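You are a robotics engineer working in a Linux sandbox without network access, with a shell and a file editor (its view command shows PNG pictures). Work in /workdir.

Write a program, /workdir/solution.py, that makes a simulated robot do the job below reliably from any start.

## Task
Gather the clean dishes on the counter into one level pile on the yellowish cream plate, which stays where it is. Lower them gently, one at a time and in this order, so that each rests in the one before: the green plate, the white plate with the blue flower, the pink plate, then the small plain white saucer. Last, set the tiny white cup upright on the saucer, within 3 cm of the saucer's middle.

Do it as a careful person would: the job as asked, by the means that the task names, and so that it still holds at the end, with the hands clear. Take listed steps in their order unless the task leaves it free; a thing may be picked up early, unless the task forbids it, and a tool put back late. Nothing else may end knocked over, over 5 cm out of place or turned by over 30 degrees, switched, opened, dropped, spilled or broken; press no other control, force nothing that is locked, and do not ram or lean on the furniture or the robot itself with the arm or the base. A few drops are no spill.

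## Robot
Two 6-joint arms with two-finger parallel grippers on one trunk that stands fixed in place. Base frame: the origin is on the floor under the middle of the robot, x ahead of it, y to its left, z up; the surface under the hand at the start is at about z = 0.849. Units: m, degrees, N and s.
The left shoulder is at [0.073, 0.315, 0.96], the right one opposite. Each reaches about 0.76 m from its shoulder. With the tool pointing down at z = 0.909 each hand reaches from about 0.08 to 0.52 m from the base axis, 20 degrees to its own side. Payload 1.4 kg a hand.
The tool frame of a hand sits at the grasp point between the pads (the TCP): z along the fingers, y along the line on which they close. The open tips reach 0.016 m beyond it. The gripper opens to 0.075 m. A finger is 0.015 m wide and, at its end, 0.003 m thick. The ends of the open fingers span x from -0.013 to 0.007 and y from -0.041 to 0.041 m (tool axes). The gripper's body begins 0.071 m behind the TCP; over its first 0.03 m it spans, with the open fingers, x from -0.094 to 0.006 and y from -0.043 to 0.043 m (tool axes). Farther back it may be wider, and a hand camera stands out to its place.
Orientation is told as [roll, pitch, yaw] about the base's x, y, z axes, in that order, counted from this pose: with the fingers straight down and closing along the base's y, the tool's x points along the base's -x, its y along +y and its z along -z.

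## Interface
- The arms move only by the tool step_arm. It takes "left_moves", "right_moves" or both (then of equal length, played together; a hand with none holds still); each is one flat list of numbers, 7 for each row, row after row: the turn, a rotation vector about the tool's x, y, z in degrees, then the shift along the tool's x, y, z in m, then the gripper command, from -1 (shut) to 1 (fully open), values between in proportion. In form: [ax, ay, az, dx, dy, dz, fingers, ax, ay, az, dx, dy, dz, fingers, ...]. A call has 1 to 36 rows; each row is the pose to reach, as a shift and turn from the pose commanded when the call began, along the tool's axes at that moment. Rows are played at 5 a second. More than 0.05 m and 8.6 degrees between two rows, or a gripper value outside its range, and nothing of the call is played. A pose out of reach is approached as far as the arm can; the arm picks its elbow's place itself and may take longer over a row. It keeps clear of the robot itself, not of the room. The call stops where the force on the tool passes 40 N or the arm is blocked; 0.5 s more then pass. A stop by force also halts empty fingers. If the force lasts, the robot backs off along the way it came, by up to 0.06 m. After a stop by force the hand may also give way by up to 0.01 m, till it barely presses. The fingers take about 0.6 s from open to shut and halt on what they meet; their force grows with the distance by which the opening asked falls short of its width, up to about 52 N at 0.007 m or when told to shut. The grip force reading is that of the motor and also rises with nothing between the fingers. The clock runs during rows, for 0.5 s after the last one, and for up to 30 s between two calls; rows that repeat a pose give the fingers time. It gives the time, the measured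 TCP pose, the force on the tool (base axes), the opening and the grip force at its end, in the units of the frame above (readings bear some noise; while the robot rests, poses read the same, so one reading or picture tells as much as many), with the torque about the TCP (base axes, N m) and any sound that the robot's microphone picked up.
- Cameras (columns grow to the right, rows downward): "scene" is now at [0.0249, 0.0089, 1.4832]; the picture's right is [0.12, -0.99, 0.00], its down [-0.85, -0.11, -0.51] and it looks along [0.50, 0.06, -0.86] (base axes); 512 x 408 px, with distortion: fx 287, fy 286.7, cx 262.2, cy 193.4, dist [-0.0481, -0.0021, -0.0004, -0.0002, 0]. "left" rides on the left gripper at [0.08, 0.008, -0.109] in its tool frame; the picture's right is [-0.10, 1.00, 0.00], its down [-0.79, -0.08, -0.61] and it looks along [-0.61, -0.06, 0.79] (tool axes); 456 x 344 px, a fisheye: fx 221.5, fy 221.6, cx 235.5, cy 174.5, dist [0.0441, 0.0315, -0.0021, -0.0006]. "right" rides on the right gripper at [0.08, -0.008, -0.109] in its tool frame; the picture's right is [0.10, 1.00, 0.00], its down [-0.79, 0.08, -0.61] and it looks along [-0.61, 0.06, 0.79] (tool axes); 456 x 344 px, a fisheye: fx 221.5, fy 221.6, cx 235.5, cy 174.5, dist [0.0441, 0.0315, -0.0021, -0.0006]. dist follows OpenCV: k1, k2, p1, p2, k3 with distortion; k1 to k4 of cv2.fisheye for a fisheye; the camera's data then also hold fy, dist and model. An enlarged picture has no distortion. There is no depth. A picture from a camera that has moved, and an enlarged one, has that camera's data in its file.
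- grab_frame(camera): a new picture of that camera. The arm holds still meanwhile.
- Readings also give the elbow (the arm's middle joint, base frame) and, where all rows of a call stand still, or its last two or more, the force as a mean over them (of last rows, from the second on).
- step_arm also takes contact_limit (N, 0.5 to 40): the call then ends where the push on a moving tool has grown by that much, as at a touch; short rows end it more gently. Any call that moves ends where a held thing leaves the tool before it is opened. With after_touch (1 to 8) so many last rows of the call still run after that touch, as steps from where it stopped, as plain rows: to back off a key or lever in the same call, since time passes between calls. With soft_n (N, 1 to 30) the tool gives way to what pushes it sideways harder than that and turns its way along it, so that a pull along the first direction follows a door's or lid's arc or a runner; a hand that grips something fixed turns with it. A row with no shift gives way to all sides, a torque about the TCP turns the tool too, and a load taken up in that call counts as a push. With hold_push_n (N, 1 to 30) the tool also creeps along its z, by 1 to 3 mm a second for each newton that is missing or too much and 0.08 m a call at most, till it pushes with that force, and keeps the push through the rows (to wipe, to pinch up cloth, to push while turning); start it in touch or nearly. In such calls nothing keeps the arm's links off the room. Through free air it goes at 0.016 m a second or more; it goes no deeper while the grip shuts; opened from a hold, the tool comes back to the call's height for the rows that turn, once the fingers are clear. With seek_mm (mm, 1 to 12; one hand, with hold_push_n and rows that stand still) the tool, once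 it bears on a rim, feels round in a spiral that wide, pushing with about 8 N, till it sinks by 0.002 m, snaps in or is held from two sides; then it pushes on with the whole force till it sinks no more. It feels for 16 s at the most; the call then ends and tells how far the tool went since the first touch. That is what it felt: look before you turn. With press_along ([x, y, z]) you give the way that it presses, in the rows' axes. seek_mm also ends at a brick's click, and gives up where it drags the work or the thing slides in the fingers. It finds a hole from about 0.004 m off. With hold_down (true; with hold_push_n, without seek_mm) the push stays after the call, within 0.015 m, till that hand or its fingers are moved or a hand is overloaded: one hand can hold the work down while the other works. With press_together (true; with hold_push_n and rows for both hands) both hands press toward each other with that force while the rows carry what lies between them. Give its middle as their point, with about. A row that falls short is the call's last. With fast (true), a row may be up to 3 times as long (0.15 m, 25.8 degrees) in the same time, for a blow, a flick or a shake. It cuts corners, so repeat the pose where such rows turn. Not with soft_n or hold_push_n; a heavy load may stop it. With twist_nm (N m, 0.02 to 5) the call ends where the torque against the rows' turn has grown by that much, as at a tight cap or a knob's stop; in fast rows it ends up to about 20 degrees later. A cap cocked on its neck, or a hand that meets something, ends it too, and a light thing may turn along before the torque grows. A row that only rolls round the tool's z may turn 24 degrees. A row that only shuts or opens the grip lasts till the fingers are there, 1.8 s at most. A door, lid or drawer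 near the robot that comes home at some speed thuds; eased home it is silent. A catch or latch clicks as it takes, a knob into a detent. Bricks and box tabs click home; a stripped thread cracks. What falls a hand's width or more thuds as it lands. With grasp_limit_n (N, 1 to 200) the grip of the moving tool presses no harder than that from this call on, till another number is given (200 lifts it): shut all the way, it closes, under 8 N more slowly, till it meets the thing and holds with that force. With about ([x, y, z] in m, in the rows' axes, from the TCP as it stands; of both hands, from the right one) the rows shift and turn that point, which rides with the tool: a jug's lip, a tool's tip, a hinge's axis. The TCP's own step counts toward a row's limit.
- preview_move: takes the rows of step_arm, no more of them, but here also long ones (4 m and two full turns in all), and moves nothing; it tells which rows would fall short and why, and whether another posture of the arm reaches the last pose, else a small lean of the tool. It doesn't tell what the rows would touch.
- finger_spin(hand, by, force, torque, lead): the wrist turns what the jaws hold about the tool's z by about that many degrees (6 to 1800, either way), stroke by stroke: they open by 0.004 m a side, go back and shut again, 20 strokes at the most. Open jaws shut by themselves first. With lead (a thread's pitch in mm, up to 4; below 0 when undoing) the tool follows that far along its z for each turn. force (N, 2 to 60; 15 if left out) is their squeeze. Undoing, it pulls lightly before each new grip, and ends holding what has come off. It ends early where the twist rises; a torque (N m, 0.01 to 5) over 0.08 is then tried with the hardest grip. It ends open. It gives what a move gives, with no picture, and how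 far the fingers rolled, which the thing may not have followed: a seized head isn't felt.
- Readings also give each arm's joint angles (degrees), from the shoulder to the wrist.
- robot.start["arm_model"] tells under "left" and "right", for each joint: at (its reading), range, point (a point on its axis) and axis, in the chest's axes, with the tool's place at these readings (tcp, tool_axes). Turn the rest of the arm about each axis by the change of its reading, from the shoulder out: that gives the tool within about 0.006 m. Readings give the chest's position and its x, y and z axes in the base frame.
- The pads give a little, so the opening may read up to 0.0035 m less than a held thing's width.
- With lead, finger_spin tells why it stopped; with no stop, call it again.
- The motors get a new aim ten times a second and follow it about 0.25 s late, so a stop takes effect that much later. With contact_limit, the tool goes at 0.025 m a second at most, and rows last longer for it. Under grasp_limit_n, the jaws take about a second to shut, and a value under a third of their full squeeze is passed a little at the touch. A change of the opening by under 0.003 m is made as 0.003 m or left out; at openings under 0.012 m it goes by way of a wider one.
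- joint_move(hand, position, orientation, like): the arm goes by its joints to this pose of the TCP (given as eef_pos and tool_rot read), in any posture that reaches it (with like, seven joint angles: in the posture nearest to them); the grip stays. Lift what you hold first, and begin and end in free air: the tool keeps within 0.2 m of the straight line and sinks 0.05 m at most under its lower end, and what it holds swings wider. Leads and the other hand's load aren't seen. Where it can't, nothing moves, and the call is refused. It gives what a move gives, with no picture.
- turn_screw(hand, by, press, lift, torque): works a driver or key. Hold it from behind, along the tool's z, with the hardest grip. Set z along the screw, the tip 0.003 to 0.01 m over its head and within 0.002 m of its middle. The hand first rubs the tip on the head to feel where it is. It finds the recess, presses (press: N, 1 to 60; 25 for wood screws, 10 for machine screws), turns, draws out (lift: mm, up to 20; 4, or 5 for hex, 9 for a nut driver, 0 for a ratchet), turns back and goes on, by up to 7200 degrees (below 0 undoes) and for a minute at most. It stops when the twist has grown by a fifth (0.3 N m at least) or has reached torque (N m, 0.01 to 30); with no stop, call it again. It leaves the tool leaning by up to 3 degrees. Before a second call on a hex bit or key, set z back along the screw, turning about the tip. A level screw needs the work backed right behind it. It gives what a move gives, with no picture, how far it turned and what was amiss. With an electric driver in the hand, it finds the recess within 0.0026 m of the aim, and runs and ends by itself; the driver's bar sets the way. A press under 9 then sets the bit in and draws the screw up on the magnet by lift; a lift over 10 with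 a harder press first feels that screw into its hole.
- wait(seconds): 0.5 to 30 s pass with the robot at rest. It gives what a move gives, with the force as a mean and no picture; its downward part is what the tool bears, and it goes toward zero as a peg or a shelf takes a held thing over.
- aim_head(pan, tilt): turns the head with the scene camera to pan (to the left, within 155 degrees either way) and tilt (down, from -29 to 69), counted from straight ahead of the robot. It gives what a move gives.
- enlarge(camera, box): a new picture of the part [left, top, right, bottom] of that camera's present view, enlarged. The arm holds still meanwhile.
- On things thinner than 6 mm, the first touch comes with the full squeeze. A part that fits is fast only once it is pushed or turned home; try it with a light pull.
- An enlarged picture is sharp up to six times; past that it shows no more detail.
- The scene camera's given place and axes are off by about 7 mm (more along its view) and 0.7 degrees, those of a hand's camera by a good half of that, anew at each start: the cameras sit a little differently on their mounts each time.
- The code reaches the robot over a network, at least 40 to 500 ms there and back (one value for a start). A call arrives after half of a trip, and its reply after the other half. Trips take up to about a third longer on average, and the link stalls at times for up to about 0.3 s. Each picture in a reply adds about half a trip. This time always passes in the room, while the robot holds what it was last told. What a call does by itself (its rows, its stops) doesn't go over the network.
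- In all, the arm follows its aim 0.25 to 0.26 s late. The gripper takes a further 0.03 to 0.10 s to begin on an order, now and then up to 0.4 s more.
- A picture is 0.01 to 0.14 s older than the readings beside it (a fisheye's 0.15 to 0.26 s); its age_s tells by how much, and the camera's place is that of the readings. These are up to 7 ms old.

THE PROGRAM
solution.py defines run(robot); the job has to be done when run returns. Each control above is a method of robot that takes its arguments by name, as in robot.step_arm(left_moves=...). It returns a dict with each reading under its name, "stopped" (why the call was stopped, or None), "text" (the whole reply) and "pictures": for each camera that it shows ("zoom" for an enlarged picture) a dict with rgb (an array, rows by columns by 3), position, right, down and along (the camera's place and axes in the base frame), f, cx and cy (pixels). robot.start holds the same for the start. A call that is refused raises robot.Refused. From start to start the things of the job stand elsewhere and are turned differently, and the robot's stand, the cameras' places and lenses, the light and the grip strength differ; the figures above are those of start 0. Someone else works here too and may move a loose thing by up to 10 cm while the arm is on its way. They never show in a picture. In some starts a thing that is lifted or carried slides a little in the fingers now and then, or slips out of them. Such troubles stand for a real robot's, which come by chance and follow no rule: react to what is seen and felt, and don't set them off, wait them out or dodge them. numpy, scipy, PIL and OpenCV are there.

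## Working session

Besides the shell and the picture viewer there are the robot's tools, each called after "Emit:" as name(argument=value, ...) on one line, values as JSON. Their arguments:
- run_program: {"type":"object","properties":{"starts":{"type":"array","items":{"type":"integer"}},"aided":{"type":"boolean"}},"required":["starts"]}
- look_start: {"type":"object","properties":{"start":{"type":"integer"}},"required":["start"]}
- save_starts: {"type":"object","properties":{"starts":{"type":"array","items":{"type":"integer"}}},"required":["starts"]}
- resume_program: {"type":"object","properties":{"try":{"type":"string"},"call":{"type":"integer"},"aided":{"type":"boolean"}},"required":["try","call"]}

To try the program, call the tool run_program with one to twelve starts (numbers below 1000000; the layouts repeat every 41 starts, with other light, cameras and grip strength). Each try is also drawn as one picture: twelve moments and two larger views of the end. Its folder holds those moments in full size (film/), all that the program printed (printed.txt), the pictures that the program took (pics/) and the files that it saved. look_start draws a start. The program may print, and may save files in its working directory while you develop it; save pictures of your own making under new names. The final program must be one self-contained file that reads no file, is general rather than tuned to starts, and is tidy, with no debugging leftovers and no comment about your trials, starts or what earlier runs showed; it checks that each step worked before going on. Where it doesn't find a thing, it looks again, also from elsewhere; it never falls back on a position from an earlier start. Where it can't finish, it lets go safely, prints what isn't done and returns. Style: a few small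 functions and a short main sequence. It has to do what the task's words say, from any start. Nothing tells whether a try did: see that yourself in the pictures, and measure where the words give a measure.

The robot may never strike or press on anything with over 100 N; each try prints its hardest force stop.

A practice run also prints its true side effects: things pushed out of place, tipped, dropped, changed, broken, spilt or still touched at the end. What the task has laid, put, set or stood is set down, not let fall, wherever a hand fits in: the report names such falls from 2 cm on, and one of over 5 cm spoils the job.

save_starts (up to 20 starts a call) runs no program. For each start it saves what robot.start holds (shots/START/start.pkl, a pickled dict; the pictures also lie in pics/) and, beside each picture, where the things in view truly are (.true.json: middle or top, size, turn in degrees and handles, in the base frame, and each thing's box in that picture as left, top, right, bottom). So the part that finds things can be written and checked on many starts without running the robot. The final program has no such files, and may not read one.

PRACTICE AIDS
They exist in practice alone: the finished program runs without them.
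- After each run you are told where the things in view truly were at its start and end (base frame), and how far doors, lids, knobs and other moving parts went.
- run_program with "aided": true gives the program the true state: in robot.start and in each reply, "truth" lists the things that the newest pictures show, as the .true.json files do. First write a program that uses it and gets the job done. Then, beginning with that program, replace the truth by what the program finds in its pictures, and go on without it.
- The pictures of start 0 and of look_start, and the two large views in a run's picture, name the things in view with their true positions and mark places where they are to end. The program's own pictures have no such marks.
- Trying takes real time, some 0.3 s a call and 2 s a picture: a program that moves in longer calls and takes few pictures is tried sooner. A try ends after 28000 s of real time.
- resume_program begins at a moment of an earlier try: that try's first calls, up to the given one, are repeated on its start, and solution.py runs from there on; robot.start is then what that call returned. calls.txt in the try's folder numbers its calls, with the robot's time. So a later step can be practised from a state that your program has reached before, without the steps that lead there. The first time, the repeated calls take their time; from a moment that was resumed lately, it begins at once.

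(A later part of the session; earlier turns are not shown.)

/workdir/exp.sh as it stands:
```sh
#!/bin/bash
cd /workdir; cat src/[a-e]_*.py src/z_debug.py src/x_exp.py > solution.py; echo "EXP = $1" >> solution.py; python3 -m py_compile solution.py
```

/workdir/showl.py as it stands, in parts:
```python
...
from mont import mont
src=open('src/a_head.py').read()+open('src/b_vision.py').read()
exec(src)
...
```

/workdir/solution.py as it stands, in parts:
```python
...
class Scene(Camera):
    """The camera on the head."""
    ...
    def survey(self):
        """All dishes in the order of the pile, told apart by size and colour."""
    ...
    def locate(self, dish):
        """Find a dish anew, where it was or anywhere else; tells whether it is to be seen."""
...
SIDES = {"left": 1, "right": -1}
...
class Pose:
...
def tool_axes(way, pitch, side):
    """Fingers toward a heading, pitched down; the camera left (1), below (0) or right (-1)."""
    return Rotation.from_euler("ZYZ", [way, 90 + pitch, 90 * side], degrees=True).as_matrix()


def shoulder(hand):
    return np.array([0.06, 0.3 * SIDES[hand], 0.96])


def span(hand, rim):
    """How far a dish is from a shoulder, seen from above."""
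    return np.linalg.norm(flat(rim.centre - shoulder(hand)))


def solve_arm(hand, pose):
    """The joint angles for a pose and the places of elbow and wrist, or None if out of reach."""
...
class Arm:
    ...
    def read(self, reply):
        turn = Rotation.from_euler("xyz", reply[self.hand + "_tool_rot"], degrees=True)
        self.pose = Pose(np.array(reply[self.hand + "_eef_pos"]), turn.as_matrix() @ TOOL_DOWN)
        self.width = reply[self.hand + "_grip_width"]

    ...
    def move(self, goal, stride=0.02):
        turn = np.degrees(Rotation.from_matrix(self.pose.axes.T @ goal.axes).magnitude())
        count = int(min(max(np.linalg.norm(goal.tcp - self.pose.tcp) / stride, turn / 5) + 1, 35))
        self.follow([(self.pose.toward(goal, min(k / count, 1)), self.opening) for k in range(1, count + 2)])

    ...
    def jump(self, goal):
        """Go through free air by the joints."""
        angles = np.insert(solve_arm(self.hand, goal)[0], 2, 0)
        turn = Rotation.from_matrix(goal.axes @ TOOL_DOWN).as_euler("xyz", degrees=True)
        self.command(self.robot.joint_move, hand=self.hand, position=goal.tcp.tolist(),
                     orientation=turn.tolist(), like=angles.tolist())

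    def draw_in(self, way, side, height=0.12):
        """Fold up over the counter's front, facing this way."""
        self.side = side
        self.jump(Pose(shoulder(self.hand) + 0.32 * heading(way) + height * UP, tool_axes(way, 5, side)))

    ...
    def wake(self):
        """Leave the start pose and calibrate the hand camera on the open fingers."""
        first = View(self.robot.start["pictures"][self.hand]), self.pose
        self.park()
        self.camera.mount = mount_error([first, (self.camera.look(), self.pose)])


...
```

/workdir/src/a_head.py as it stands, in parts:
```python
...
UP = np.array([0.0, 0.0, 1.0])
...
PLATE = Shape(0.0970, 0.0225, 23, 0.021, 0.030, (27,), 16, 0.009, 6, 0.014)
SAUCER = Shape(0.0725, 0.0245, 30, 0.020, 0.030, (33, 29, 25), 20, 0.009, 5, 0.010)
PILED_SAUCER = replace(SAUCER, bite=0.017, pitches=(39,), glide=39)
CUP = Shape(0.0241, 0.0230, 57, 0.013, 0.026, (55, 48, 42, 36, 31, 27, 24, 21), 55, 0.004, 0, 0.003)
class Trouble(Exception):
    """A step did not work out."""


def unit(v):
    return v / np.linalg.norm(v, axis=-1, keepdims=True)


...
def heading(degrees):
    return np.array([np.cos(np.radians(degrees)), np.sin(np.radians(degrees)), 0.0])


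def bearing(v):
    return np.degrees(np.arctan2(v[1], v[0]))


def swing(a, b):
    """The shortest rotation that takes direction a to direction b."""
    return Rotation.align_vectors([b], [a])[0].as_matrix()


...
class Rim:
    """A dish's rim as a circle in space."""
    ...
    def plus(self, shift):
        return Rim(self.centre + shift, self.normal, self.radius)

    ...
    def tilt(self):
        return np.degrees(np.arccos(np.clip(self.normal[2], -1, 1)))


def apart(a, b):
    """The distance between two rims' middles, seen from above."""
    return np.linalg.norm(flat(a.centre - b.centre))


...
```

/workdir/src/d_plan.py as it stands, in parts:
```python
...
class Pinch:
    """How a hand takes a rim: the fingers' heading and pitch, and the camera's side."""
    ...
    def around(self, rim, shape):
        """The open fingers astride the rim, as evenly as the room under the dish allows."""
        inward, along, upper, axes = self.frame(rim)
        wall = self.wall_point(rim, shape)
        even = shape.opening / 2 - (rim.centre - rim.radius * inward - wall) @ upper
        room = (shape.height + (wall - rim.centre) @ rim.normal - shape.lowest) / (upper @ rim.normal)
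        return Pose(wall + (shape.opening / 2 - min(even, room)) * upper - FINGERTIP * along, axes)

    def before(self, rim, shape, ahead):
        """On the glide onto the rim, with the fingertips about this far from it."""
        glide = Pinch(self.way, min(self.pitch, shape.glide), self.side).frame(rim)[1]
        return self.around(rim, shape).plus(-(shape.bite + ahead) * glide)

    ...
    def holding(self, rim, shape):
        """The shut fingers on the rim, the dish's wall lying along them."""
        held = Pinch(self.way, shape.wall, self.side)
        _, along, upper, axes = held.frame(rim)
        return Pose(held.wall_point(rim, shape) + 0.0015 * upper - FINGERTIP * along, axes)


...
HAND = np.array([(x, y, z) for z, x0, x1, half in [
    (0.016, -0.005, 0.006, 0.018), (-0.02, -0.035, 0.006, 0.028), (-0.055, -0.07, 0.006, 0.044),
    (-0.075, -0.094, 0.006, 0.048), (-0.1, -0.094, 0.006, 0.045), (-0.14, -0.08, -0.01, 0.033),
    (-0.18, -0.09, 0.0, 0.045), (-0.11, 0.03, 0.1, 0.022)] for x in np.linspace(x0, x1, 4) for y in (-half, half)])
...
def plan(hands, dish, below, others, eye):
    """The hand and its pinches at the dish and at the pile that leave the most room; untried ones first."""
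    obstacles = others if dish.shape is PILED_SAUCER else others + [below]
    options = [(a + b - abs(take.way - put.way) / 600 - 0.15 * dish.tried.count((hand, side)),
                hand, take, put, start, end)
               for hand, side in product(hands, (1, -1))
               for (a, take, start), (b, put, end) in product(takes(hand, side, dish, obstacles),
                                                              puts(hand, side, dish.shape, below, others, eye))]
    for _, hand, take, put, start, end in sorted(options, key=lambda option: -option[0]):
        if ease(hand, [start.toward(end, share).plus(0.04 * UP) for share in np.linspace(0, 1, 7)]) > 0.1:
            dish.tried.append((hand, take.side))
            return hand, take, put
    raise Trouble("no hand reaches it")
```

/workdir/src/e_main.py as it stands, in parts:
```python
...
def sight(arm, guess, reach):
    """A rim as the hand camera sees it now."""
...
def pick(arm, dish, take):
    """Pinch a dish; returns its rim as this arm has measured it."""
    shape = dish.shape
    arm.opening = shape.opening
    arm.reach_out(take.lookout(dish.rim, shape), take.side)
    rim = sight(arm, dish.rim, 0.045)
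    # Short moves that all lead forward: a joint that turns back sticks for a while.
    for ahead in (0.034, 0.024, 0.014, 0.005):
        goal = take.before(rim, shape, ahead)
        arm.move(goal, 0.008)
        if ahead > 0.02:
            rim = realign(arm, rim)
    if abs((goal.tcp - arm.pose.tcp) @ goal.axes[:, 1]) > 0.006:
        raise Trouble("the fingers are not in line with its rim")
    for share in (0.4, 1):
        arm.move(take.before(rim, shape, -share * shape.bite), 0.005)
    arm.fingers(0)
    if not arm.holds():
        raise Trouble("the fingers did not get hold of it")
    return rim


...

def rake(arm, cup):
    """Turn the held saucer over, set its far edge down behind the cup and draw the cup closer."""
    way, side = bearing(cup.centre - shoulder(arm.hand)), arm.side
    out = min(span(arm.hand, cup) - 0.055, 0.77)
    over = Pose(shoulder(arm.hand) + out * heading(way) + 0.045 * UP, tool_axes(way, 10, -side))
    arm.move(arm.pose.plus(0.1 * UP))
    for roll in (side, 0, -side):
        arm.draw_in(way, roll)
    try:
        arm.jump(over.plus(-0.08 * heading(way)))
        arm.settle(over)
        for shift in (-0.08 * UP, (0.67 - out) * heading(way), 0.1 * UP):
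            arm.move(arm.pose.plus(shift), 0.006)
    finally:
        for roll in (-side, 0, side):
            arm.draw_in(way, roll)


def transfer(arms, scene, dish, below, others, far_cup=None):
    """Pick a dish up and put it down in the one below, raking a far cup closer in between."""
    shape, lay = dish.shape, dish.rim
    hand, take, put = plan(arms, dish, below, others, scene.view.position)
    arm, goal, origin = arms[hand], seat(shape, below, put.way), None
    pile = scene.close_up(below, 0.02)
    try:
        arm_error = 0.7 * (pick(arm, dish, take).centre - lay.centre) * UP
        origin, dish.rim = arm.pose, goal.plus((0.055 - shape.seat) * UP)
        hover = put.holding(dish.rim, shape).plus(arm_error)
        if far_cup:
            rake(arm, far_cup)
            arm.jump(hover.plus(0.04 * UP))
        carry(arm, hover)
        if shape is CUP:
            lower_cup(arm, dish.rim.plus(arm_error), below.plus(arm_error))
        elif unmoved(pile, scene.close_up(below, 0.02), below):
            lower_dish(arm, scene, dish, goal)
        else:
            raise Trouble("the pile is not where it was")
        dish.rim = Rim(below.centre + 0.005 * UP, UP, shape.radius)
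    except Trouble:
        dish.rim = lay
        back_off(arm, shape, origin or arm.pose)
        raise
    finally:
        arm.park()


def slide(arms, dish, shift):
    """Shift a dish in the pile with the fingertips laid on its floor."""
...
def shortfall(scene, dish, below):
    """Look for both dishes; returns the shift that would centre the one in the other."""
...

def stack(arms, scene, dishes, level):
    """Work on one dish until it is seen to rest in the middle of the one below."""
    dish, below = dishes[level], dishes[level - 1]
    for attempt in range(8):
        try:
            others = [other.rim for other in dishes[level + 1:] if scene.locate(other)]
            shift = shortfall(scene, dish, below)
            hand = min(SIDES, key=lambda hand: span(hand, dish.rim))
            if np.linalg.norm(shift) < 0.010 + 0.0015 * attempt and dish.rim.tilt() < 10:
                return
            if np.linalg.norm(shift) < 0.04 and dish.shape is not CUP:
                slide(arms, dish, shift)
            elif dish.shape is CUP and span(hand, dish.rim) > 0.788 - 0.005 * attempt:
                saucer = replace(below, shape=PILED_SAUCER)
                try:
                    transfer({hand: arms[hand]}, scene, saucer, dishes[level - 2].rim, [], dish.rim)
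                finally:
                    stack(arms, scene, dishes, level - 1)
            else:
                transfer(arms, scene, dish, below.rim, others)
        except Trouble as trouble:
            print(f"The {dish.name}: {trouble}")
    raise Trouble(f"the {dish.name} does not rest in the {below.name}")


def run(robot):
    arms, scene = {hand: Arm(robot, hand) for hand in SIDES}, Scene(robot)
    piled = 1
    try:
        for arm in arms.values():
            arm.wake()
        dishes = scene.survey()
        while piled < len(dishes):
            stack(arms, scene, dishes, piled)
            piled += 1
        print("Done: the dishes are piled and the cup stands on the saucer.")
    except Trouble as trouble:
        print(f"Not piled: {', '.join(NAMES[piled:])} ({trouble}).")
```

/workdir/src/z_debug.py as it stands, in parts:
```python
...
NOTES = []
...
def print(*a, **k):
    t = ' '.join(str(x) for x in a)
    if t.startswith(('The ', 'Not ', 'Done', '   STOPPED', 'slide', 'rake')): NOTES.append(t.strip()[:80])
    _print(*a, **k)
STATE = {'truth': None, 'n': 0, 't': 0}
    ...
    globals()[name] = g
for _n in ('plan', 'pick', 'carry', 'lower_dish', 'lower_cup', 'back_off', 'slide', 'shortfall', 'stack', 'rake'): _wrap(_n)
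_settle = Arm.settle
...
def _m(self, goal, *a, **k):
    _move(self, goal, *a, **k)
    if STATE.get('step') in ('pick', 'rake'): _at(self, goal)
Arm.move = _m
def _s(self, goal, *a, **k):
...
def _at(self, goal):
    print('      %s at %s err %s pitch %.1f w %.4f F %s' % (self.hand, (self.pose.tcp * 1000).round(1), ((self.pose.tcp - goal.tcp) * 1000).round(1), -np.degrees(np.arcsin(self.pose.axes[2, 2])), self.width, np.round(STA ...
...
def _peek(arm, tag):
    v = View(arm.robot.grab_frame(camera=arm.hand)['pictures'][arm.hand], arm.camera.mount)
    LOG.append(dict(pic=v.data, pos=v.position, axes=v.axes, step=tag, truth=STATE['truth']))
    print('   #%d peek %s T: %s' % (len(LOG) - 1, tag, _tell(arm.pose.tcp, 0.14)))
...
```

View /workdir/v/top.png

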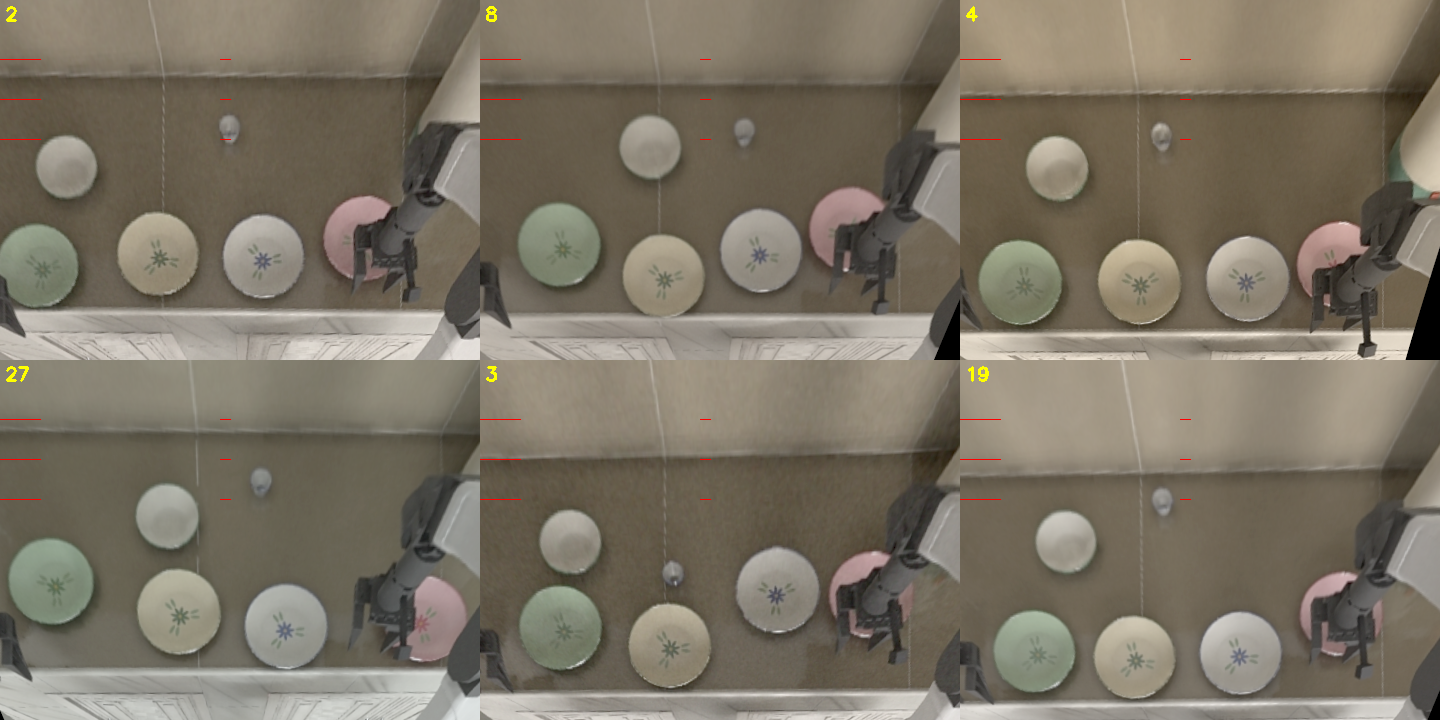

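```bash
cd /workdir && cp -r src old/src_v3 && python3 - <<'E'
import re
def sub(f,a,b):
    s=open(f).read(); assert s.count(a)==1,(f,a,s.count(a)); open(f,'w').write(s.replace(a,b))
sub('src/a_head.py','(33, 29, 25), 20','(33, 29, 25, 22), 20')
sub('src/a_head.py','pitches=(39,), glide=39)','pitches=(42,), glide=26)')
sub('src/a_head.py','''    """A step did not work out."""
''','''    """A step did not work out."""


class OutOfReach(Trouble):
    """The fingers can't get to a dish."""
''')
sub('src/d_plan.py','raise Trouble("no hand reaches it")','''raise OutOfReach("no hand reaches it")


def flattened(hand, take, rim, shape):
    """The pinch, made as much flatter as it takes to reach this rim with the elbow still bent."""
    for pitch in shape.pitches[shape.pitches.index(take.pitch):]:
        pinch = replace(take, pitch=pitch)
        solved = solve_arm(hand, pinch.around(rim, shape))
        if solved and solved[0][2] > 30:
            return pinch
    raise OutOfReach("it is too far off")''')
sub('src/e_main.py','''        goal = take.before(rim, shape, ahead)
        arm.move(goal, 0.008)
''','''        take = flattened(arm.hand, take, rim, shape)
        goal = take.before(rim, shape, ahead)
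        arm.move(goal, 0.008)
''')
s=open('src/e_main.py').read()
a=s.index('def rake('); b=s.index('def transfer(')
s=s[:a]+'''def rake(arm, cup):
    """Turn the held saucer over, lower its far edge behind the cup and draw the cup closer."""
    way, side = bearing(cup.centre - shoulder(arm.hand)), arm.side

    def hook(out, height, pitch):
        axes = swing(UP, cup.normal) @ tool_axes(way, pitch, -side)
        edge = cup.centre + (min(out, 0.875) - span(arm.hand, cup)) * heading(way) + height * UP
        return Pose(edge - axes @ [0, side * 0.074, 0.122], axes)

    arm.move(arm.pose.plus(0.1 * UP))
    for roll in (side, 0, -side):
        arm.draw_in(way, roll)
    try:
        arm.jump(hook(min(span(arm.hand, cup), 0.82), 0.07, 5))
        cup = sight(arm, cup, 0.045)
        behind = span(arm.hand, cup) + 0.045
        for step in ((behind - 0.01, 0.03, 5), (behind, 0.015, 5), (behind, -0.023, 5), (0.73, -0.023, 15)):
            arm.move(hook(*step), 0.006)
    finally:
        arm.move(arm.pose.plus(0.1 * UP), 0.01)
        for roll in (-side, 0, side):
            arm.draw_in(way, roll)


'''+s[b:]
a=s.index('def stack('); b=s.index('def run(')
s=s[:a]+'''def fetch(arms, scene, dishes):
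    """Borrow the saucer from the pile to draw the cup within reach, and see it back in place."""
    *_, plate, saucer, cup = dishes
    hand = min(SIDES, key=lambda hand: span(hand, cup.rim))
    try:
        transfer({hand: arms[hand]}, scene, replace(saucer, shape=PILED_SAUCER), plate.rim, [], cup.rim)
    finally:
        stack(arms, scene, dishes, len(dishes) - 2)


def stack(arms, scene, dishes, level):
    """Work on one dish until it is seen to rest in the middle of the one below."""
    dish, below, too_far = dishes[level], dishes[level - 1], None
    for attempt in range(8):
        try:
            others = [other.rim for other in dishes[level + 1:] if scene.locate(other)]
            shift = shortfall(scene, dish, below)
            if np.linalg.norm(shift) < 0.010 + 0.0015 * attempt and dish.rim.tilt() < 10:
                return
            if np.linalg.norm(shift) < 0.04 and dish.shape is not CUP:
                slide(arms, dish, shift)
            elif dish.shape is CUP and too_far and apart(dish.rim, too_far) < 0.015:
                fetch(arms, scene, dishes)
            else:
                transfer(arms, scene, dish, below.rim, others)
        except Trouble as trouble:
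            print(f"The {dish.name}: {trouble}")
            if isinstance(trouble, OutOfReach):
                too_far = dish.rim
    raise Trouble(f"the {dish.name} does not rest in the {below.name}")


'''+s[b:]
open('src/e_main.py','w').write(s)
sub('src/z_debug.py',"'stack', 'rake')","'stack', 'rake', 'fetch')")
sub('src/z_debug.py',"if STATE.get('step') in ('pick', 'rake'): _at(self, goal)","""if STATE.get('step') in ('pick', 'rake'): _at(self, goal)
    if PEEK and STATE.get('step') == 'rake': _peek(self, 'rake')""")
E
cat > src/x_rake.py <<'E'

def _run(robot):
    arms, scene = {hand: Arm(robot, hand) for hand in SIDES}, Scene(robot)
    for arm in arms.values(): arm.wake()
    dishes = scene.survey(); cream, saucer, cup = dishes[0], dishes[4], dishes[5]
    D = [cream, saucer, cup]
    stack(arms, scene, D, 1)
    scene.locate(cup); a = cup.rim
    try: fetch(arms, scene, D)
    except Trouble as t: print('The fetch', t)
    ok = scene.locate(cup)
    NOTES.append('cup %s span %.0f -> %.0f tilt %.0f' % (ok, *[1000 * min(span(h, r) for h in SIDES) for r in (a, cup.rim)], cup.rim.tilt()))
    stack(arms, scene, D, 2)
    NOTES.append('ok')
E
cat src/[a-e]_*.py src/z_debug.py src/x_rake.py > solution.py && python3 -m py_compile solution.py && cat > t_hook.py <<'E'
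import glob
exec(''.join(open(f).read() for f in sorted(glob.glob('src/[a-e]_*.py'))))
np.set_printoptions(precision=1,suppress=True)
for side in (1,-1):
  r=Rim(np.array([.5,0,.9]),UP,SAUCER.radius); h=Pinch(0,30,side).holding(r,PILED_SAUCER); print(1000*h.axes.T@(r.centre+[r.radius,0,0]-h.tcp))
  for sp in (.78,.83,.86):
    way=-18; cup=Rim(shoulder('left')*[1,1,0]+sp*heading(way)+0.872*UP,UP,.024)
    def hook(out, height, pitch):
        axes = swing(UP, cup.normal) @ tool_axes(way, pitch, -side)
        edge = cup.centre + (min(out, 0.875) - sp) * heading(way) + height * UP
        return Pose(edge - axes @ [0, side * 0.074, 0.122], axes)
    b=sp+.045
    for st in ((min(sp,.82),.07,5),(b-.01,.03,5),(b,.015,5),(b,-.023,5),(.73,-.023,15)):
        p=hook(*st); s=solve_arm('left',p); print(side,sp,p.tcp*1000,s and s[0], (p.tcp+HAND@p.axes.T)[:,2].min().round(3))
E
python3 t_hook.py
```

```text
[ -0.   74.6 124.8]
1 0.78 [ 692.4   94.5 1026.4] [ 13.   42.7  86.1 -33.8  85.   89.6] 0.985
1 0.78 [725.7  83.7 986.4] [ 13.3  54.2  74.7 -33.9  85.3  89.6] 0.945
1 0.78 [735.2  80.6 971.4] [ 13.4  58.1  70.8 -33.9  85.4  89.6] 0.93
1 0.78 [735.2  80.6 933.4] [ 13.4  62.7  71.3 -39.   85.4  89.6] 0.892
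1 0.78 [660.4 104.9 952.1] [ 12.7  41.3  97.3 -33.5  84.8  88.6] 0.924
1 0.83 [ 730.4   82.2 1026.4] [ 13.3  51.7  69.7 -26.4  85.4  89.6] 0.985
1 0.83 [773.2  68.3 986.4] [ 13.7  68.2  47.1 -20.3  85.7  89.6] 0.945
1 0.83 [782.7  65.2 971.4] [ 13.8  73.8  39.4 -18.2  85.8  89.6] 0.93
1 0.83 [782.7  65.2 933.4] [ 13.8  77.6  40.4 -23.   85.8  89.6] 0.892
1 0.83 [660.4 104.9 952.1] [ 12.7  41.3  97.3 -33.5  84.8  88.6] 0.924
1 0.86 [ 730.4   82.2 1026.4] [ 13.3  51.7  69.7 -26.4  85.4  89.6] 0.985
1 0.86 [782.7  65.2 986.4] [ 13.8  72.7  38.2 -15.9  85.8  89.6] 0.945
1 0.86 [782.7  65.2 971.4] [ 13.8  73.8  39.4 -18.2  85.8  89.6] 0.93
1 0.86 [782.7  65.2 933.4] [ 13.8  77.6  40.4 -23.   85.8  89.6] 0.892
1 0.86 [660.4 104.9 952.1] [ 12.7  41.3  97.3 -33.5  84.8  88.6] 0.924
[ -0.  -74.6 124.8]
-1 0.78 [ 692.4   94.5 1026.4] [ 23.   42.7  86.1 -33.8  95.  -89.6] 0.985
-1 0.78 [725.7  83.7 986.4] [ 22.7  54.2  74.7 -33.9  94.7 -89.6] 0.945
-1 0.78 [735.2  80.6 971.4] [ 22.6  58.1  70.8 -33.9  94.6 -89.6] 0.93
-1 0.78 [735.2  80.6 933.4] [ 22.6  62.7  71.3 -39.   94.6 -89.6] 0.892
-1 0.78 [660.4 104.9 952.1] [ 23.3  41.3  97.3 -33.5  95.2 -88.6] 0.924
-1 0.83 [ 730.4   82.2 1026.4] [ 22.7  51.7  69.7 -26.4  94.6 -89.6] 0.985
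-1 0.83 [773.2  68.3 986.4] [ 22.3  68.2  47.1 -20.3  94.3 -89.6] 0.945
-1 0.83 [782.7  65.2 971.4] [ 22.2  73.8  39.4 -18.2  94.2 -89.6] 0.93
-1 0.83 [782.7  65.2 933.4] [ 22.2  77.6  40.4 -23.   94.2 -89.6] 0.892
-1 0.83 [660.4 104.9 952.1] [ 23.3  41.3  97.3 -33.5  95.2 -88.6] 0.924
-1 0.86 [ 730.4   82.2 1026.4] [ 22.7  51.7  69.7 -26.4  94.6 -89.6] 0.985
-1 0.86 [782.7  65.2 986.4] [ 22.2  72.7  38.2 -15.9  94.2 -89.6] 0.945
-1 0.86 [782.7  65.2 971.4] [ 22.2  73.8  39.4 -18.2  94.2 -89.6] 0.93
-1 0.86 [782.7  65.2 933.4] [ 22.2  77.6  40.4 -23.   94.2 -89.6] 0.892
-1 0.86 [660.4 104.9 952.1] [ 23.3  41.3  97.3 -33.5  95.2 -88.6] 0.924
```

Emit:
run_program(starts=[8,43,57,58,68,54,55,60,45,74], aided=true)

```text
start 8: the program ran to its end; ended at 191 s after 202 calls; force stops 0; side effects: none; picture: runs/014_start8/film.png
truly, at the start (base frame, m): melamine plate middle [0.524, 0.39, 0.861], turned 110.0 degrees; melamine plate middle [0.448, 0.137, 0.861], turned -94.0 degrees; melamine plate middle [0.51, -0.1, 0.861], turned 0.0 degrees; melamine plate middle [0.561, -0.317, 0.861], turned -178.0 degrees; lime saucer middle [0.758, 0.168, 0.861], turned -23.0 degrees; custard cup middle [0.8, -0.06, 0.861], turned 2.0 degrees; hot water pot switch middle [0.655, -0.542, 0.879], turned to -10.0 degrees (shut -10.0, open 10.0); hot water pot middle [0.73, -0.56, 0.974], turned -90.0 degrees
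truly, at the end (base frame, m): melamine plate middle [0.524, 0.39, 0.861], turned 110.0 degrees; melamine plate middle [0.449, 0.137, 0.861], turned -95.0 degrees; melamine plate middle [0.508, -0.101, 0.861], turned 3.0 degrees; melamine plate middle [0.561, -0.317, 0.861], turned -178.0 degrees; lime saucer middle [0.454, 0.141, 0.865], turned -40.0 degrees; custard cup middle [0.456, 0.139, 0.869], turned 22.0 degrees; water jug middle [0.511, -0.764, 0.934], turned 140.0 degrees; hot water pot switch middle [0.655, -0.542, 0.879], turned to -10.0 degrees (shut -10.0, open 10.0)
truly, parts that move: hot water pot switch turns from -10 (shut) to 10 (open) degrees: -10 at the start, -10 to -10 on the way, -10 at the end
                                                                                                                                                                                                                                                                                                                                                                                                                                                                                                                                                                                                                                                                                                                                                                                                                                                                                                                                                                                                                                                                                                                                                                                                                                                                                                                                                                                                                                                                                                                                                                                                                                                                                                                              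                                                                                                                                                                                                                                                                                                                                                                                                                                                                                                                                                                                                                                                                                                                                                          
SUMMARY rake   [call 84, t 71] || slide saucer  [call 132, t 122] || cup True span 778 -> 691 tilt 0 || ok

start 43: the program ran to its end; ended at 233 s after 243 calls; force stops 0; side effects: plate was pushed out of place; picture: runs/014_start43/film.png
truly, at the start (base frame, m): melamine plate middle [0.458, 0.503, 0.861], turned 29.0 degrees; melamine plate middle [0.489, 0.208, 0.861], turned -5.0 degrees; melamine plate middle [0.484, -0.05, 0.861], turned 18.0 degrees; melamine plate middle [0.529, -0.296, 0.861], turned 177.0 degrees; lime saucer middle [0.694, 0.43, 0.861], turned -1.0 degrees; custard cup middle [0.792, 0.035, 0.861], turned -67.0 degrees; hot water pot switch middle [0.655, -0.492, 0.879], turned to -10.0 degrees (shut -10.0, open 10.0); hot water pot middle [0.73, -0.51, 0.974], turned -90.0 degrees; water jug middle [0.511, -0.714, 0.934], turned 140.0 degrees
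truly, at the end (base frame, m): melamine plate middle [0.458, 0.503, 0.861], turned 29.0 degrees; melamine plate middle [0.548, 0.173, 0.861], turned -9.0 degrees; melamine plate middle [0.484, -0.05, 0.861], turned 18.0 degrees; melamine plate middle [0.529, -0.296, 0.861], turned 177.0 degrees; lime saucer middle [0.548, 0.18, 0.865], turned 77.0 degrees; custard cup middle [0.55, 0.184, 0.869], turned -92.0 degrees; water jug middle [0.511, -0.714, 0.934], turned 140.0 degrees; hot water pot switch middle [0.655, -0.492, 0.879], turned to -10.0 degrees (shut -10.0, open 10.0); mango piece middle [0.494, -0.884, 0.865], turned -90.0 degrees
truly, parts that move: hot water pot switch turns from -10 (shut) to 10 (open) degrees: -10 at the start, -10 to -10 on the way, -10 at the end; hot water pot lid turns from 0 (shut) to 80 (open) degrees: -0 at the start, -0 to -0 on the way, -0 at the end; hot water pump plate slides from 0 (shut) to 22 (open) mm: -0 at the start, -0 to -0 on the way, -0 at the end
                                                                                                                                                                                                                                                                                                                                                                                                                                                                                                                                                                                                                                                                                                                                                                                                                                                                                                                                                                                                                                                                                                                                                                                                                                                                                                                                                                                                                                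                                                                                                                                                                                                                                                                                                                                                                                                                                                                                                                                                                                                                                                                                                                                                                                                                                                                                                                                                                                                              
SUMMARY rake   [call 83, t 71] || slide saucer  [call 173, t 164] || The fetch the pile is not where it was || cup True span 774 -> 729 tilt 0 || ok

start 57: the program ran to its end; ended at 164 s after 183 calls; force stops 0; side effects: none; picture: runs/014_start57/film.png
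truly, at the start (base frame, m): melamine plate middle [0.52, 0.458, 0.861], turned -177.0 degrees; melamine plate middle [0.486, 0.183, 0.861], turned -176.0 degrees; melamine plate middle [0.458, -0.097, 0.861], turned -70.0 degrees; melamine plate middle [0.44, -0.339, 0.861], turned 91.0 degrees; lime saucer middle [0.769, 0.244, 0.861], turned 155.0 degrees; custard cup middle [0.795, 0.054, 0.861], turned 41.0 degrees; hot water pot switch middle [0.655, -0.492, 0.879], turned to -10.0 degrees (shut -10.0, open 10.0)
truly, at the end (base frame, m): melamine plate middle [0.52, 0.458, 0.861], turned -177.0 degrees; melamine plate middle [0.486, 0.183, 0.861], turned -176.0 degrees; melamine plate middle [0.458, -0.097, 0.861], turned -70.0 degrees; melamine plate middle [0.44, -0.339, 0.861], turned 91.0 degrees; lime saucer middle [0.488, 0.184, 0.865], turned 147.0 degrees; custard cup middle [0.489, 0.185, 0.869], turned 40.0 degrees; water jug middle [0.511, -0.714, 0.934], turned 140.0 degrees; hot water pot switch middle [0.655, -0.492, 0.879], turned to -10.0 degrees (shut -10.0, open 10.0); mango piece middle [0.494, -0.884, 0.865], turned -90.0 degrees
truly, parts that move: hot water pot switch turns from -10 (shut) to 10 (open) degrees: -10 at the start, -10 to -10 on the way, -10 at the end
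                                                                                                                                                                                                                                                                                                                                                                                                                                                                                                                                                                                                                                                                                                                                                                                                                                                                                                                                                                                                                                                                                                                                                                                                                                                                                                                                                                                                                                                                                                                                                                                                                                                                                                                                                                                                                                                                                                                                                                                                                                                                                                                                                                                                                                                                                                                                                                                                                                                                                                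                           
SUMMARY rake   [call 85, t 71] || cup True span 777 -> 708 tilt 0 || ok

start 58: the program ran to its end; ended at 213 s after 182 calls; force stops 0; side effects: none; picture: runs/014_start58/film.png
truly, at the start (base frame, m): melamine plate middle [0.617, 0.413, 0.861], turned -17.0 degrees; melamine plate middle [0.458, 0.094, 0.861], turned -95.0 degrees; melamine plate middle [0.527, -0.139, 0.861], turned -93.0 degrees; melamine plate middle [0.45, -0.434, 0.861], turned 10.0 degrees; lime saucer middle [0.736, 0.162, 0.861], turned -75.0 degrees; custard cup middle [0.793, -0.047, 0.861], turned -156.0 degrees; hot water pot switch middle [0.655, -0.592, 0.879], turned to -10.0 degrees (shut -10.0, open 10.0)
truly, at the end (base frame, m): melamine plate middle [0.617, 0.413, 0.861], turned -17.0 degrees; melamine plate middle [0.461, 0.097, 0.861], turned -95.0 degrees; melamine plate middle [0.527, -0.139, 0.861], turned -93.0 degrees; melamine plate middle [0.45, -0.434, 0.861], turned 10.0 degrees; lime saucer middle [0.463, 0.1, 0.865], turned -83.0 degrees; custard cup middle [0.465, 0.101, 0.869], turned -130.0 degrees; water jug middle [0.511, -0.814, 0.934], turned 140.0 degrees; hot water pot switch middle [0.655, -0.592, 0.879], turned to -10.0 degrees (shut -10.0, open 10.0)
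truly, parts that move: hot water pot switch turns from -10 (shut) to 10 (open) degrees: -10 at the start, -10 to -10 on the way, -10 at the end
                                                                                                                                                                                                                                                                                                                                                                                                                                                                                                                                                                                                                                                                                                                                                                                                                                                                                                                                                                                                                                                                                                                                                                                                                                                                                                                                                                                                                                                                                                                                                                                                                                                                                                                                                                                                                                                                                                                                                                                                                                                                                                                                                                                                                                                                                                                                               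                                                                                                                                                                            
SUMMARY rake   [call 84, t 92] || cup True span 784 -> 699 tilt 0 || ok

start 68: the program ran to its end; ended at 214 s after 184 calls; force stops 0; side effects: none; picture: runs/014_start68/film.png
truly, at the start (base frame, m): melamine plate middle [0.562, 0.446, 0.861], turned 163.0 degrees; melamine plate middle [0.491, 0.145, 0.861], turned -103.0 degrees; melamine plate middle [0.456, -0.111, 0.861], turned 4.0 degrees; melamine plate middle [0.473, -0.445, 0.861], turned 175.0 degrees; lime saucer middle [0.713, 0.169, 0.861], turned -170.0 degrees; custard cup middle [0.799, -0.053, 0.861], turned 9.0 degrees; hot water pot switch middle [0.655, -0.592, 0.879], turned to -10.0 degrees (shut -10.0, open 10.0)
truly, at the end (base frame, m): melamine plate middle [0.562, 0.446, 0.861], turned 163.0 degrees; melamine plate middle [0.491, 0.145, 0.861], turned -103.0 degrees; melamine plate middle [0.456, -0.111, 0.861], turned 4.0 degrees; melamine plate middle [0.473, -0.445, 0.861], turned 175.0 degrees; lime saucer middle [0.49, 0.146, 0.865], turned 172.0 degrees; custard cup middle [0.49, 0.143, 0.869], turned 18.0 degrees; water jug middle [0.511, -0.814, 0.934], turned 140.0 degrees; hot water pot switch middle [0.655, -0.592, 0.879], turned to -10.0 degrees (shut -10.0, open 10.0)
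truly, parts that move: hot water pot switch turns from -10 (shut) to 10 (open) degrees: -10 at the start, -10 to -10 on the way, -10 at the end
                                                                                                                                                                                                                                                                                                                                                                                                                                                                                                                                                                                                                                                                                                                                                                                                                                                                                                                                                                                                                                                                                                                                                                                                                                                                                                                                                                                                                                                                                                                                                                                                                                                                                                                                                                                                                                                                                                                                                                                                                                                                                                                                                                                                                                                                                                                                               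                                                                                                                                                                            
SUMMARY rake   [call 85, t 92] || cup True span 784 -> 701 tilt 0 || ok

start 54: the program ran to its end; ended at 188 s after 184 calls; force stops 0; side effects: none; picture: runs/014_start54/film.png
truly, at the start (base frame, m): melamine plate middle [0.451, 0.444, 0.861], turned -82.0 degrees; melamine plate middle [0.413, 0.153, 0.861], turned -41.0 degrees; melamine plate middle [0.46, -0.1, 0.861], turned 0.0 degrees; melamine plate middle [0.44, -0.322, 0.861], turned -2.0 degrees; lime saucer middle [0.657, 0.38, 0.861], turned -176.0 degrees; custard cup middle [0.776, -0.032, 0.861], turned 145.0 degrees; hot water pot switch middle [0.605, -0.542, 0.879], turned to -10.0 degrees (shut -10.0, open 10.0); hot water pot middle [0.68, -0.56, 0.974], turned -90.0 degrees
truly, at the end (base frame, m): melamine plate middle [0.451, 0.443, 0.861], turned -80.0 degrees; melamine plate middle [0.413, 0.154, 0.861], turned -41.0 degrees; melamine plate middle [0.46, -0.1, 0.861], turned 0.0 degrees; melamine plate middle [0.44, -0.322, 0.861], turned -2.0 degrees; lime saucer middle [0.418, 0.155, 0.865], turned 125.0 degrees; custard cup middle [0.418, 0.153, 0.869], turned 155.0 degrees; water jug middle [0.461, -0.764, 0.934], turned 140.0 degrees; hot water pot switch middle [0.605, -0.542, 0.879], turned to -10.0 degrees (shut -10.0, open 10.0)
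truly, parts that move: hot water pot switch turns from -10 (shut) to 10 (open) degrees: -10 at the start, -10 to -10 on the way, -10 at the end; hot water pot lid turns from 0 (shut) to 80 (open) degrees: -0 at the start, -0 to -0 on the way, -0 at the end; hot water pump plate slides from 0 (shut) to 22 (open) mm: -0 at the start, -0 to -0 on the way, -0 at the end
                                                                                                                                                                                                                                                                                                                                                                                                                                                                                                                                                                                                                                                                                                                                                                                                                                                                                                                                                                                                                                                                                                                                                                                                                                                                                                                                                                                                                                                                                                                                                                                                                                                                                                                                                                                                                                                                                                                                                                                                                                                                                                              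                                                                                                                                                                                                                                                                                                                                                                                                             
SUMMARY rake   [call 85, t 80] || cup True span 765 -> 694 tilt 0 || ok

start 55: the program ran to its end; ended at 334 s after 272 calls; force stops 0; side effects: plate was pushed out of place; picture: runs/014_start55/film.png
truly, at the start (base frame, m): melamine plate middle [0.441, 0.435, 0.861], turned 56.0 degrees; melamine plate middle [0.408, 0.145, 0.861], turned 38.0 degrees; melamine plate middle [0.463, -0.113, 0.861], turned 89.0 degrees; melamine plate middle [0.46, -0.33, 0.861], turned 0.0 degrees; lime saucer middle [0.715, 0.25, 0.861], turned 87.0 degrees; custard cup middle [0.765, -0.001, 0.861], turned -29.0 degrees; hot water pot switch middle [0.605, -0.542, 0.879], turned to -10.0 degrees (shut -10.0, open 10.0)
truly, at the end (base frame, m): melamine plate middle [0.438, 0.437, 0.861], turned 53.0 degrees; melamine plate middle [0.451, 0.114, 0.861], turned 36.0 degrees; melamine plate middle [0.463, -0.113, 0.861], turned 89.0 degrees; melamine plate middle [0.46, -0.33, 0.861], turned 0.0 degrees; lime saucer middle [0.453, 0.112, 0.865], turned 71.0 degrees; custard cup middle [0.457, 0.11, 0.869], turned -39.0 degrees; water jug middle [0.461, -0.764, 0.934], turned 140.0 degrees; hot water pot switch middle [0.605, -0.542, 0.879], turned to -10.0 degrees (shut -10.0, open 10.0)
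truly, parts that move: hot water pot switch turns from -10 (shut) to 10 (open) degrees: -10 at the start, -10 to -10 on the way, -10 at the end
                                                                                                                                                                                                                                                                                                                                                                                                                                                                                                                                                                                                                                                                                                                                                                                                                                                                                                                                                                                                                                                                                                                                                                                                                                                                                                                                                                                                                                                                                                                                                                                                                                                                                                                                                                                                                                                                                                                                                                                                                                                                                                                                                                                                                                                                                                                                               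                                                                                      
SUMMARY rake   [call 85, t 96] || The saucer: the pile is not where it was || The fetch the pile is not where it was || cup True span 764 -> 731 tilt 1 || ok

start 60: the program ran to its end; ended at 305 s after 274 calls; force stops 0; side effects: none; picture: runs/014_start60/film.png
truly, at the start (base frame, m): melamine plate middle [0.431, 0.412, 0.861], turned 111.0 degrees; melamine plate middle [0.414, 0.166, 0.861], turned -5.0 degrees; melamine plate middle [0.421, -0.093, 0.861], turned 0.0 degrees; melamine plate middle [0.512, -0.338, 0.861], turned 173.0 degrees; lime saucer middle [0.697, 0.331, 0.861], turned 89.0 degrees; custard cup middle [0.797, 0.095, 0.861], turned 80.0 degrees; hot water pot switch middle [0.605, -0.542, 0.879], turned to -10.0 degrees (shut -10.0, open 10.0); hot water pot middle [0.68, -0.56, 0.974], turned -90.0 degrees
truly, at the end (base frame, m): melamine plate middle [0.452, 0.156, 0.866], turned 81.0 degrees; melamine plate middle [0.456, 0.156, 0.861], turned 1.0 degrees; melamine plate middle [0.421, -0.093, 0.861], turned 0.0 degrees; melamine plate middle [0.512, -0.338, 0.861], turned 173.0 degrees; lime saucer middle [0.433, 0.155, 0.871], turned 18.0 degrees; custard cup middle [0.434, 0.15, 0.875], turned 96.0 degrees; water jug middle [0.461, -0.764, 0.934], turned 140.0 degrees; hot water pot switch middle [0.605, -0.542, 0.879], turned to -10.0 degrees (shut -10.0, open 10.0)
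truly, parts that move: hot water pot switch turns from -10 (shut) to 10 (open) degrees: -10 at the start, -10 to -10 on the way, -10 at the end; hot water pot lid turns from 0 (shut) to 80 (open) degrees: -0 at the start, -0 to -0 on the way, -0 at the end; hot water pump plate slides from 0 (shut) to 22 (open) mm: -0 at the start, -0 to -0 on the way, -0 at the end
                                                                                                                                                                                                                                                                                                                                                                                                                                                                                                                                                                                                                                                                                                                                                                                                                                                                                                                                                                                                                                                                                                                                                                                                                                                                                                                                                                                                                                                                                                                                                                                                                                                                                                                                                                                                                                                                                                                                                                                                                                                                                                              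                                                                                                                                                                                                                                                                                                                                
SUMMARY rake   [call 84, t 90] || slide saucer  [call 178, t 201] || The fetch the pile is not where it was || cup True span 774 -> 743 tilt 0 || ok

start 45: the program ran to its end; ended at 208 s after 227 calls; force stops 0; side effects: plate was pushed out of place; picture: runs/014_start45/film.png
truly, at the start (base frame, m): melamine plate middle [0.422, 0.431, 0.861], turned 100.0 degrees; melamine plate middle [0.422, 0.146, 0.861], turned 41.0 degrees; melamine plate middle [0.428, -0.113, 0.861], turned -87.0 degrees; melamine plate middle [0.46, -0.33, 0.861], turned 0.0 degrees; lime saucer middle [0.689, 0.339, 0.861], turned -75.0 degrees; custard cup middle [0.766, 0.091, 0.861], turned 87.0 degrees; hot water pot switch middle [0.605, -0.542, 0.879], turned to -10.0 degrees (shut -10.0, open 10.0)
truly, at the end (base frame, m): melamine plate middle [0.409, 0.439, 0.861], turned 103.0 degrees; melamine plate middle [0.474, 0.115, 0.861], turned 44.0 degrees; melamine plate middle [0.428, -0.113, 0.861], turned -87.0 degrees; melamine plate middle [0.46, -0.33, 0.861], turned 0.0 degrees; lime saucer middle [0.475, 0.121, 0.865], turned -89.0 degrees; custard cup middle [0.475, 0.119, 0.869], turned 93.0 degrees; water jug middle [0.461, -0.764, 0.934], turned 140.0 degrees; hot water pot switch middle [0.605, -0.542, 0.879], turned to -10.0 degrees (shut -10.0, open 10.0)
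truly, parts that move: hot water pot switch turns from -10 (shut) to 10 (open) degrees: -10 at the start, -10 to -10 on the way, -10 at the end
                                                                                                                                                                                                                                                                                                                                                                                                                                                                                                                                                                                                                                                                                                                                                                                                                                                                                                                                                                                                                                                                                                                                                                                                                                                                                                                                                                                                                                                                                                                                                                                                                                                                                                                                                                                                                                                                                                                                                                                                                                                                                                                                                                                                                                                                                                                                               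                                                                                                                                  
SUMMARY rake   [call 84, t 71] || The fetch the pile is not where it was || cup True span 728 -> 728 tilt 0 || ok

start 74: the program ran to its end; ended at 221 s after 184 calls; force stops 0; side effects: none; picture: runs/014_start74/film.png
truly, at the start (base frame, m): melamine plate middle [0.556, 0.351, 0.861], turned -88.0 degrees; melamine plate middle [0.443, 0.074, 0.861], turned 174.0 degrees; melamine plate middle [0.492, -0.166, 0.861], turned 94.0 degrees; melamine plate middle [0.424, -0.499, 0.861], turned -7.0 degrees; lime saucer middle [0.682, 0.126, 0.861], turned -141.0 degrees; custard cup middle [0.767, -0.051, 0.861], turned 104.0 degrees; hot water pot switch middle [0.605, -0.642, 0.879], turned to -10.0 degrees (shut -10.0, open 10.0); drainer cover middle [0.589, 0.828, 1.071], turned to -0.0 degrees (shut 0.0, open 112.0)
truly, at the end (base frame, m): melamine plate middle [0.556, 0.351, 0.861], turned -88.0 degrees; melamine plate middle [0.443, 0.074, 0.861], turned 174.0 degrees; melamine plate middle [0.492, -0.166, 0.861], turned 94.0 degrees; melamine plate middle [0.424, -0.499, 0.861], turned -7.0 degrees; lime saucer middle [0.444, 0.075, 0.865], turned -143.0 degrees; custard cup middle [0.444, 0.078, 0.869], turned 119.0 degrees; hot water pot switch middle [0.605, -0.642, 0.879], turned to -10.0 degrees (shut -10.0, open 10.0); water jug middle [0.461, -0.864, 0.934], turned 140.0 degrees; drainer cover middle [0.589, 0.828, 1.071], turned to -0.0 degrees (shut 0.0, open 112.0)
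truly, parts that move: hot water pot switch turns from -10 (shut) to 10 (open) degrees: -10 at the start, -10 to -10 on the way, -10 at the end; drainer cover turns from 0 (shut) to 112 (open) degrees: -0 at the start, -0 to -0 on the way, -0 at the end
                                                                                                                                                                                                                                                                                                                                                                                                                                                                                                                                                                                                                                                                                                                                                                                                                                                                                                                                                                                                                                                                                                                                                                                                                                                                                                                                                                                                                                                                                                                                                                                                                                                                                                                                                                                                                                                                                                                                                                                                                                                                                                                                                                                                                                 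                                                                                                                                                                                                                                                                                          
SUMMARY rake   [call 86, t 98] || cup True span 758 -> 710 tilt 0 || ok
```

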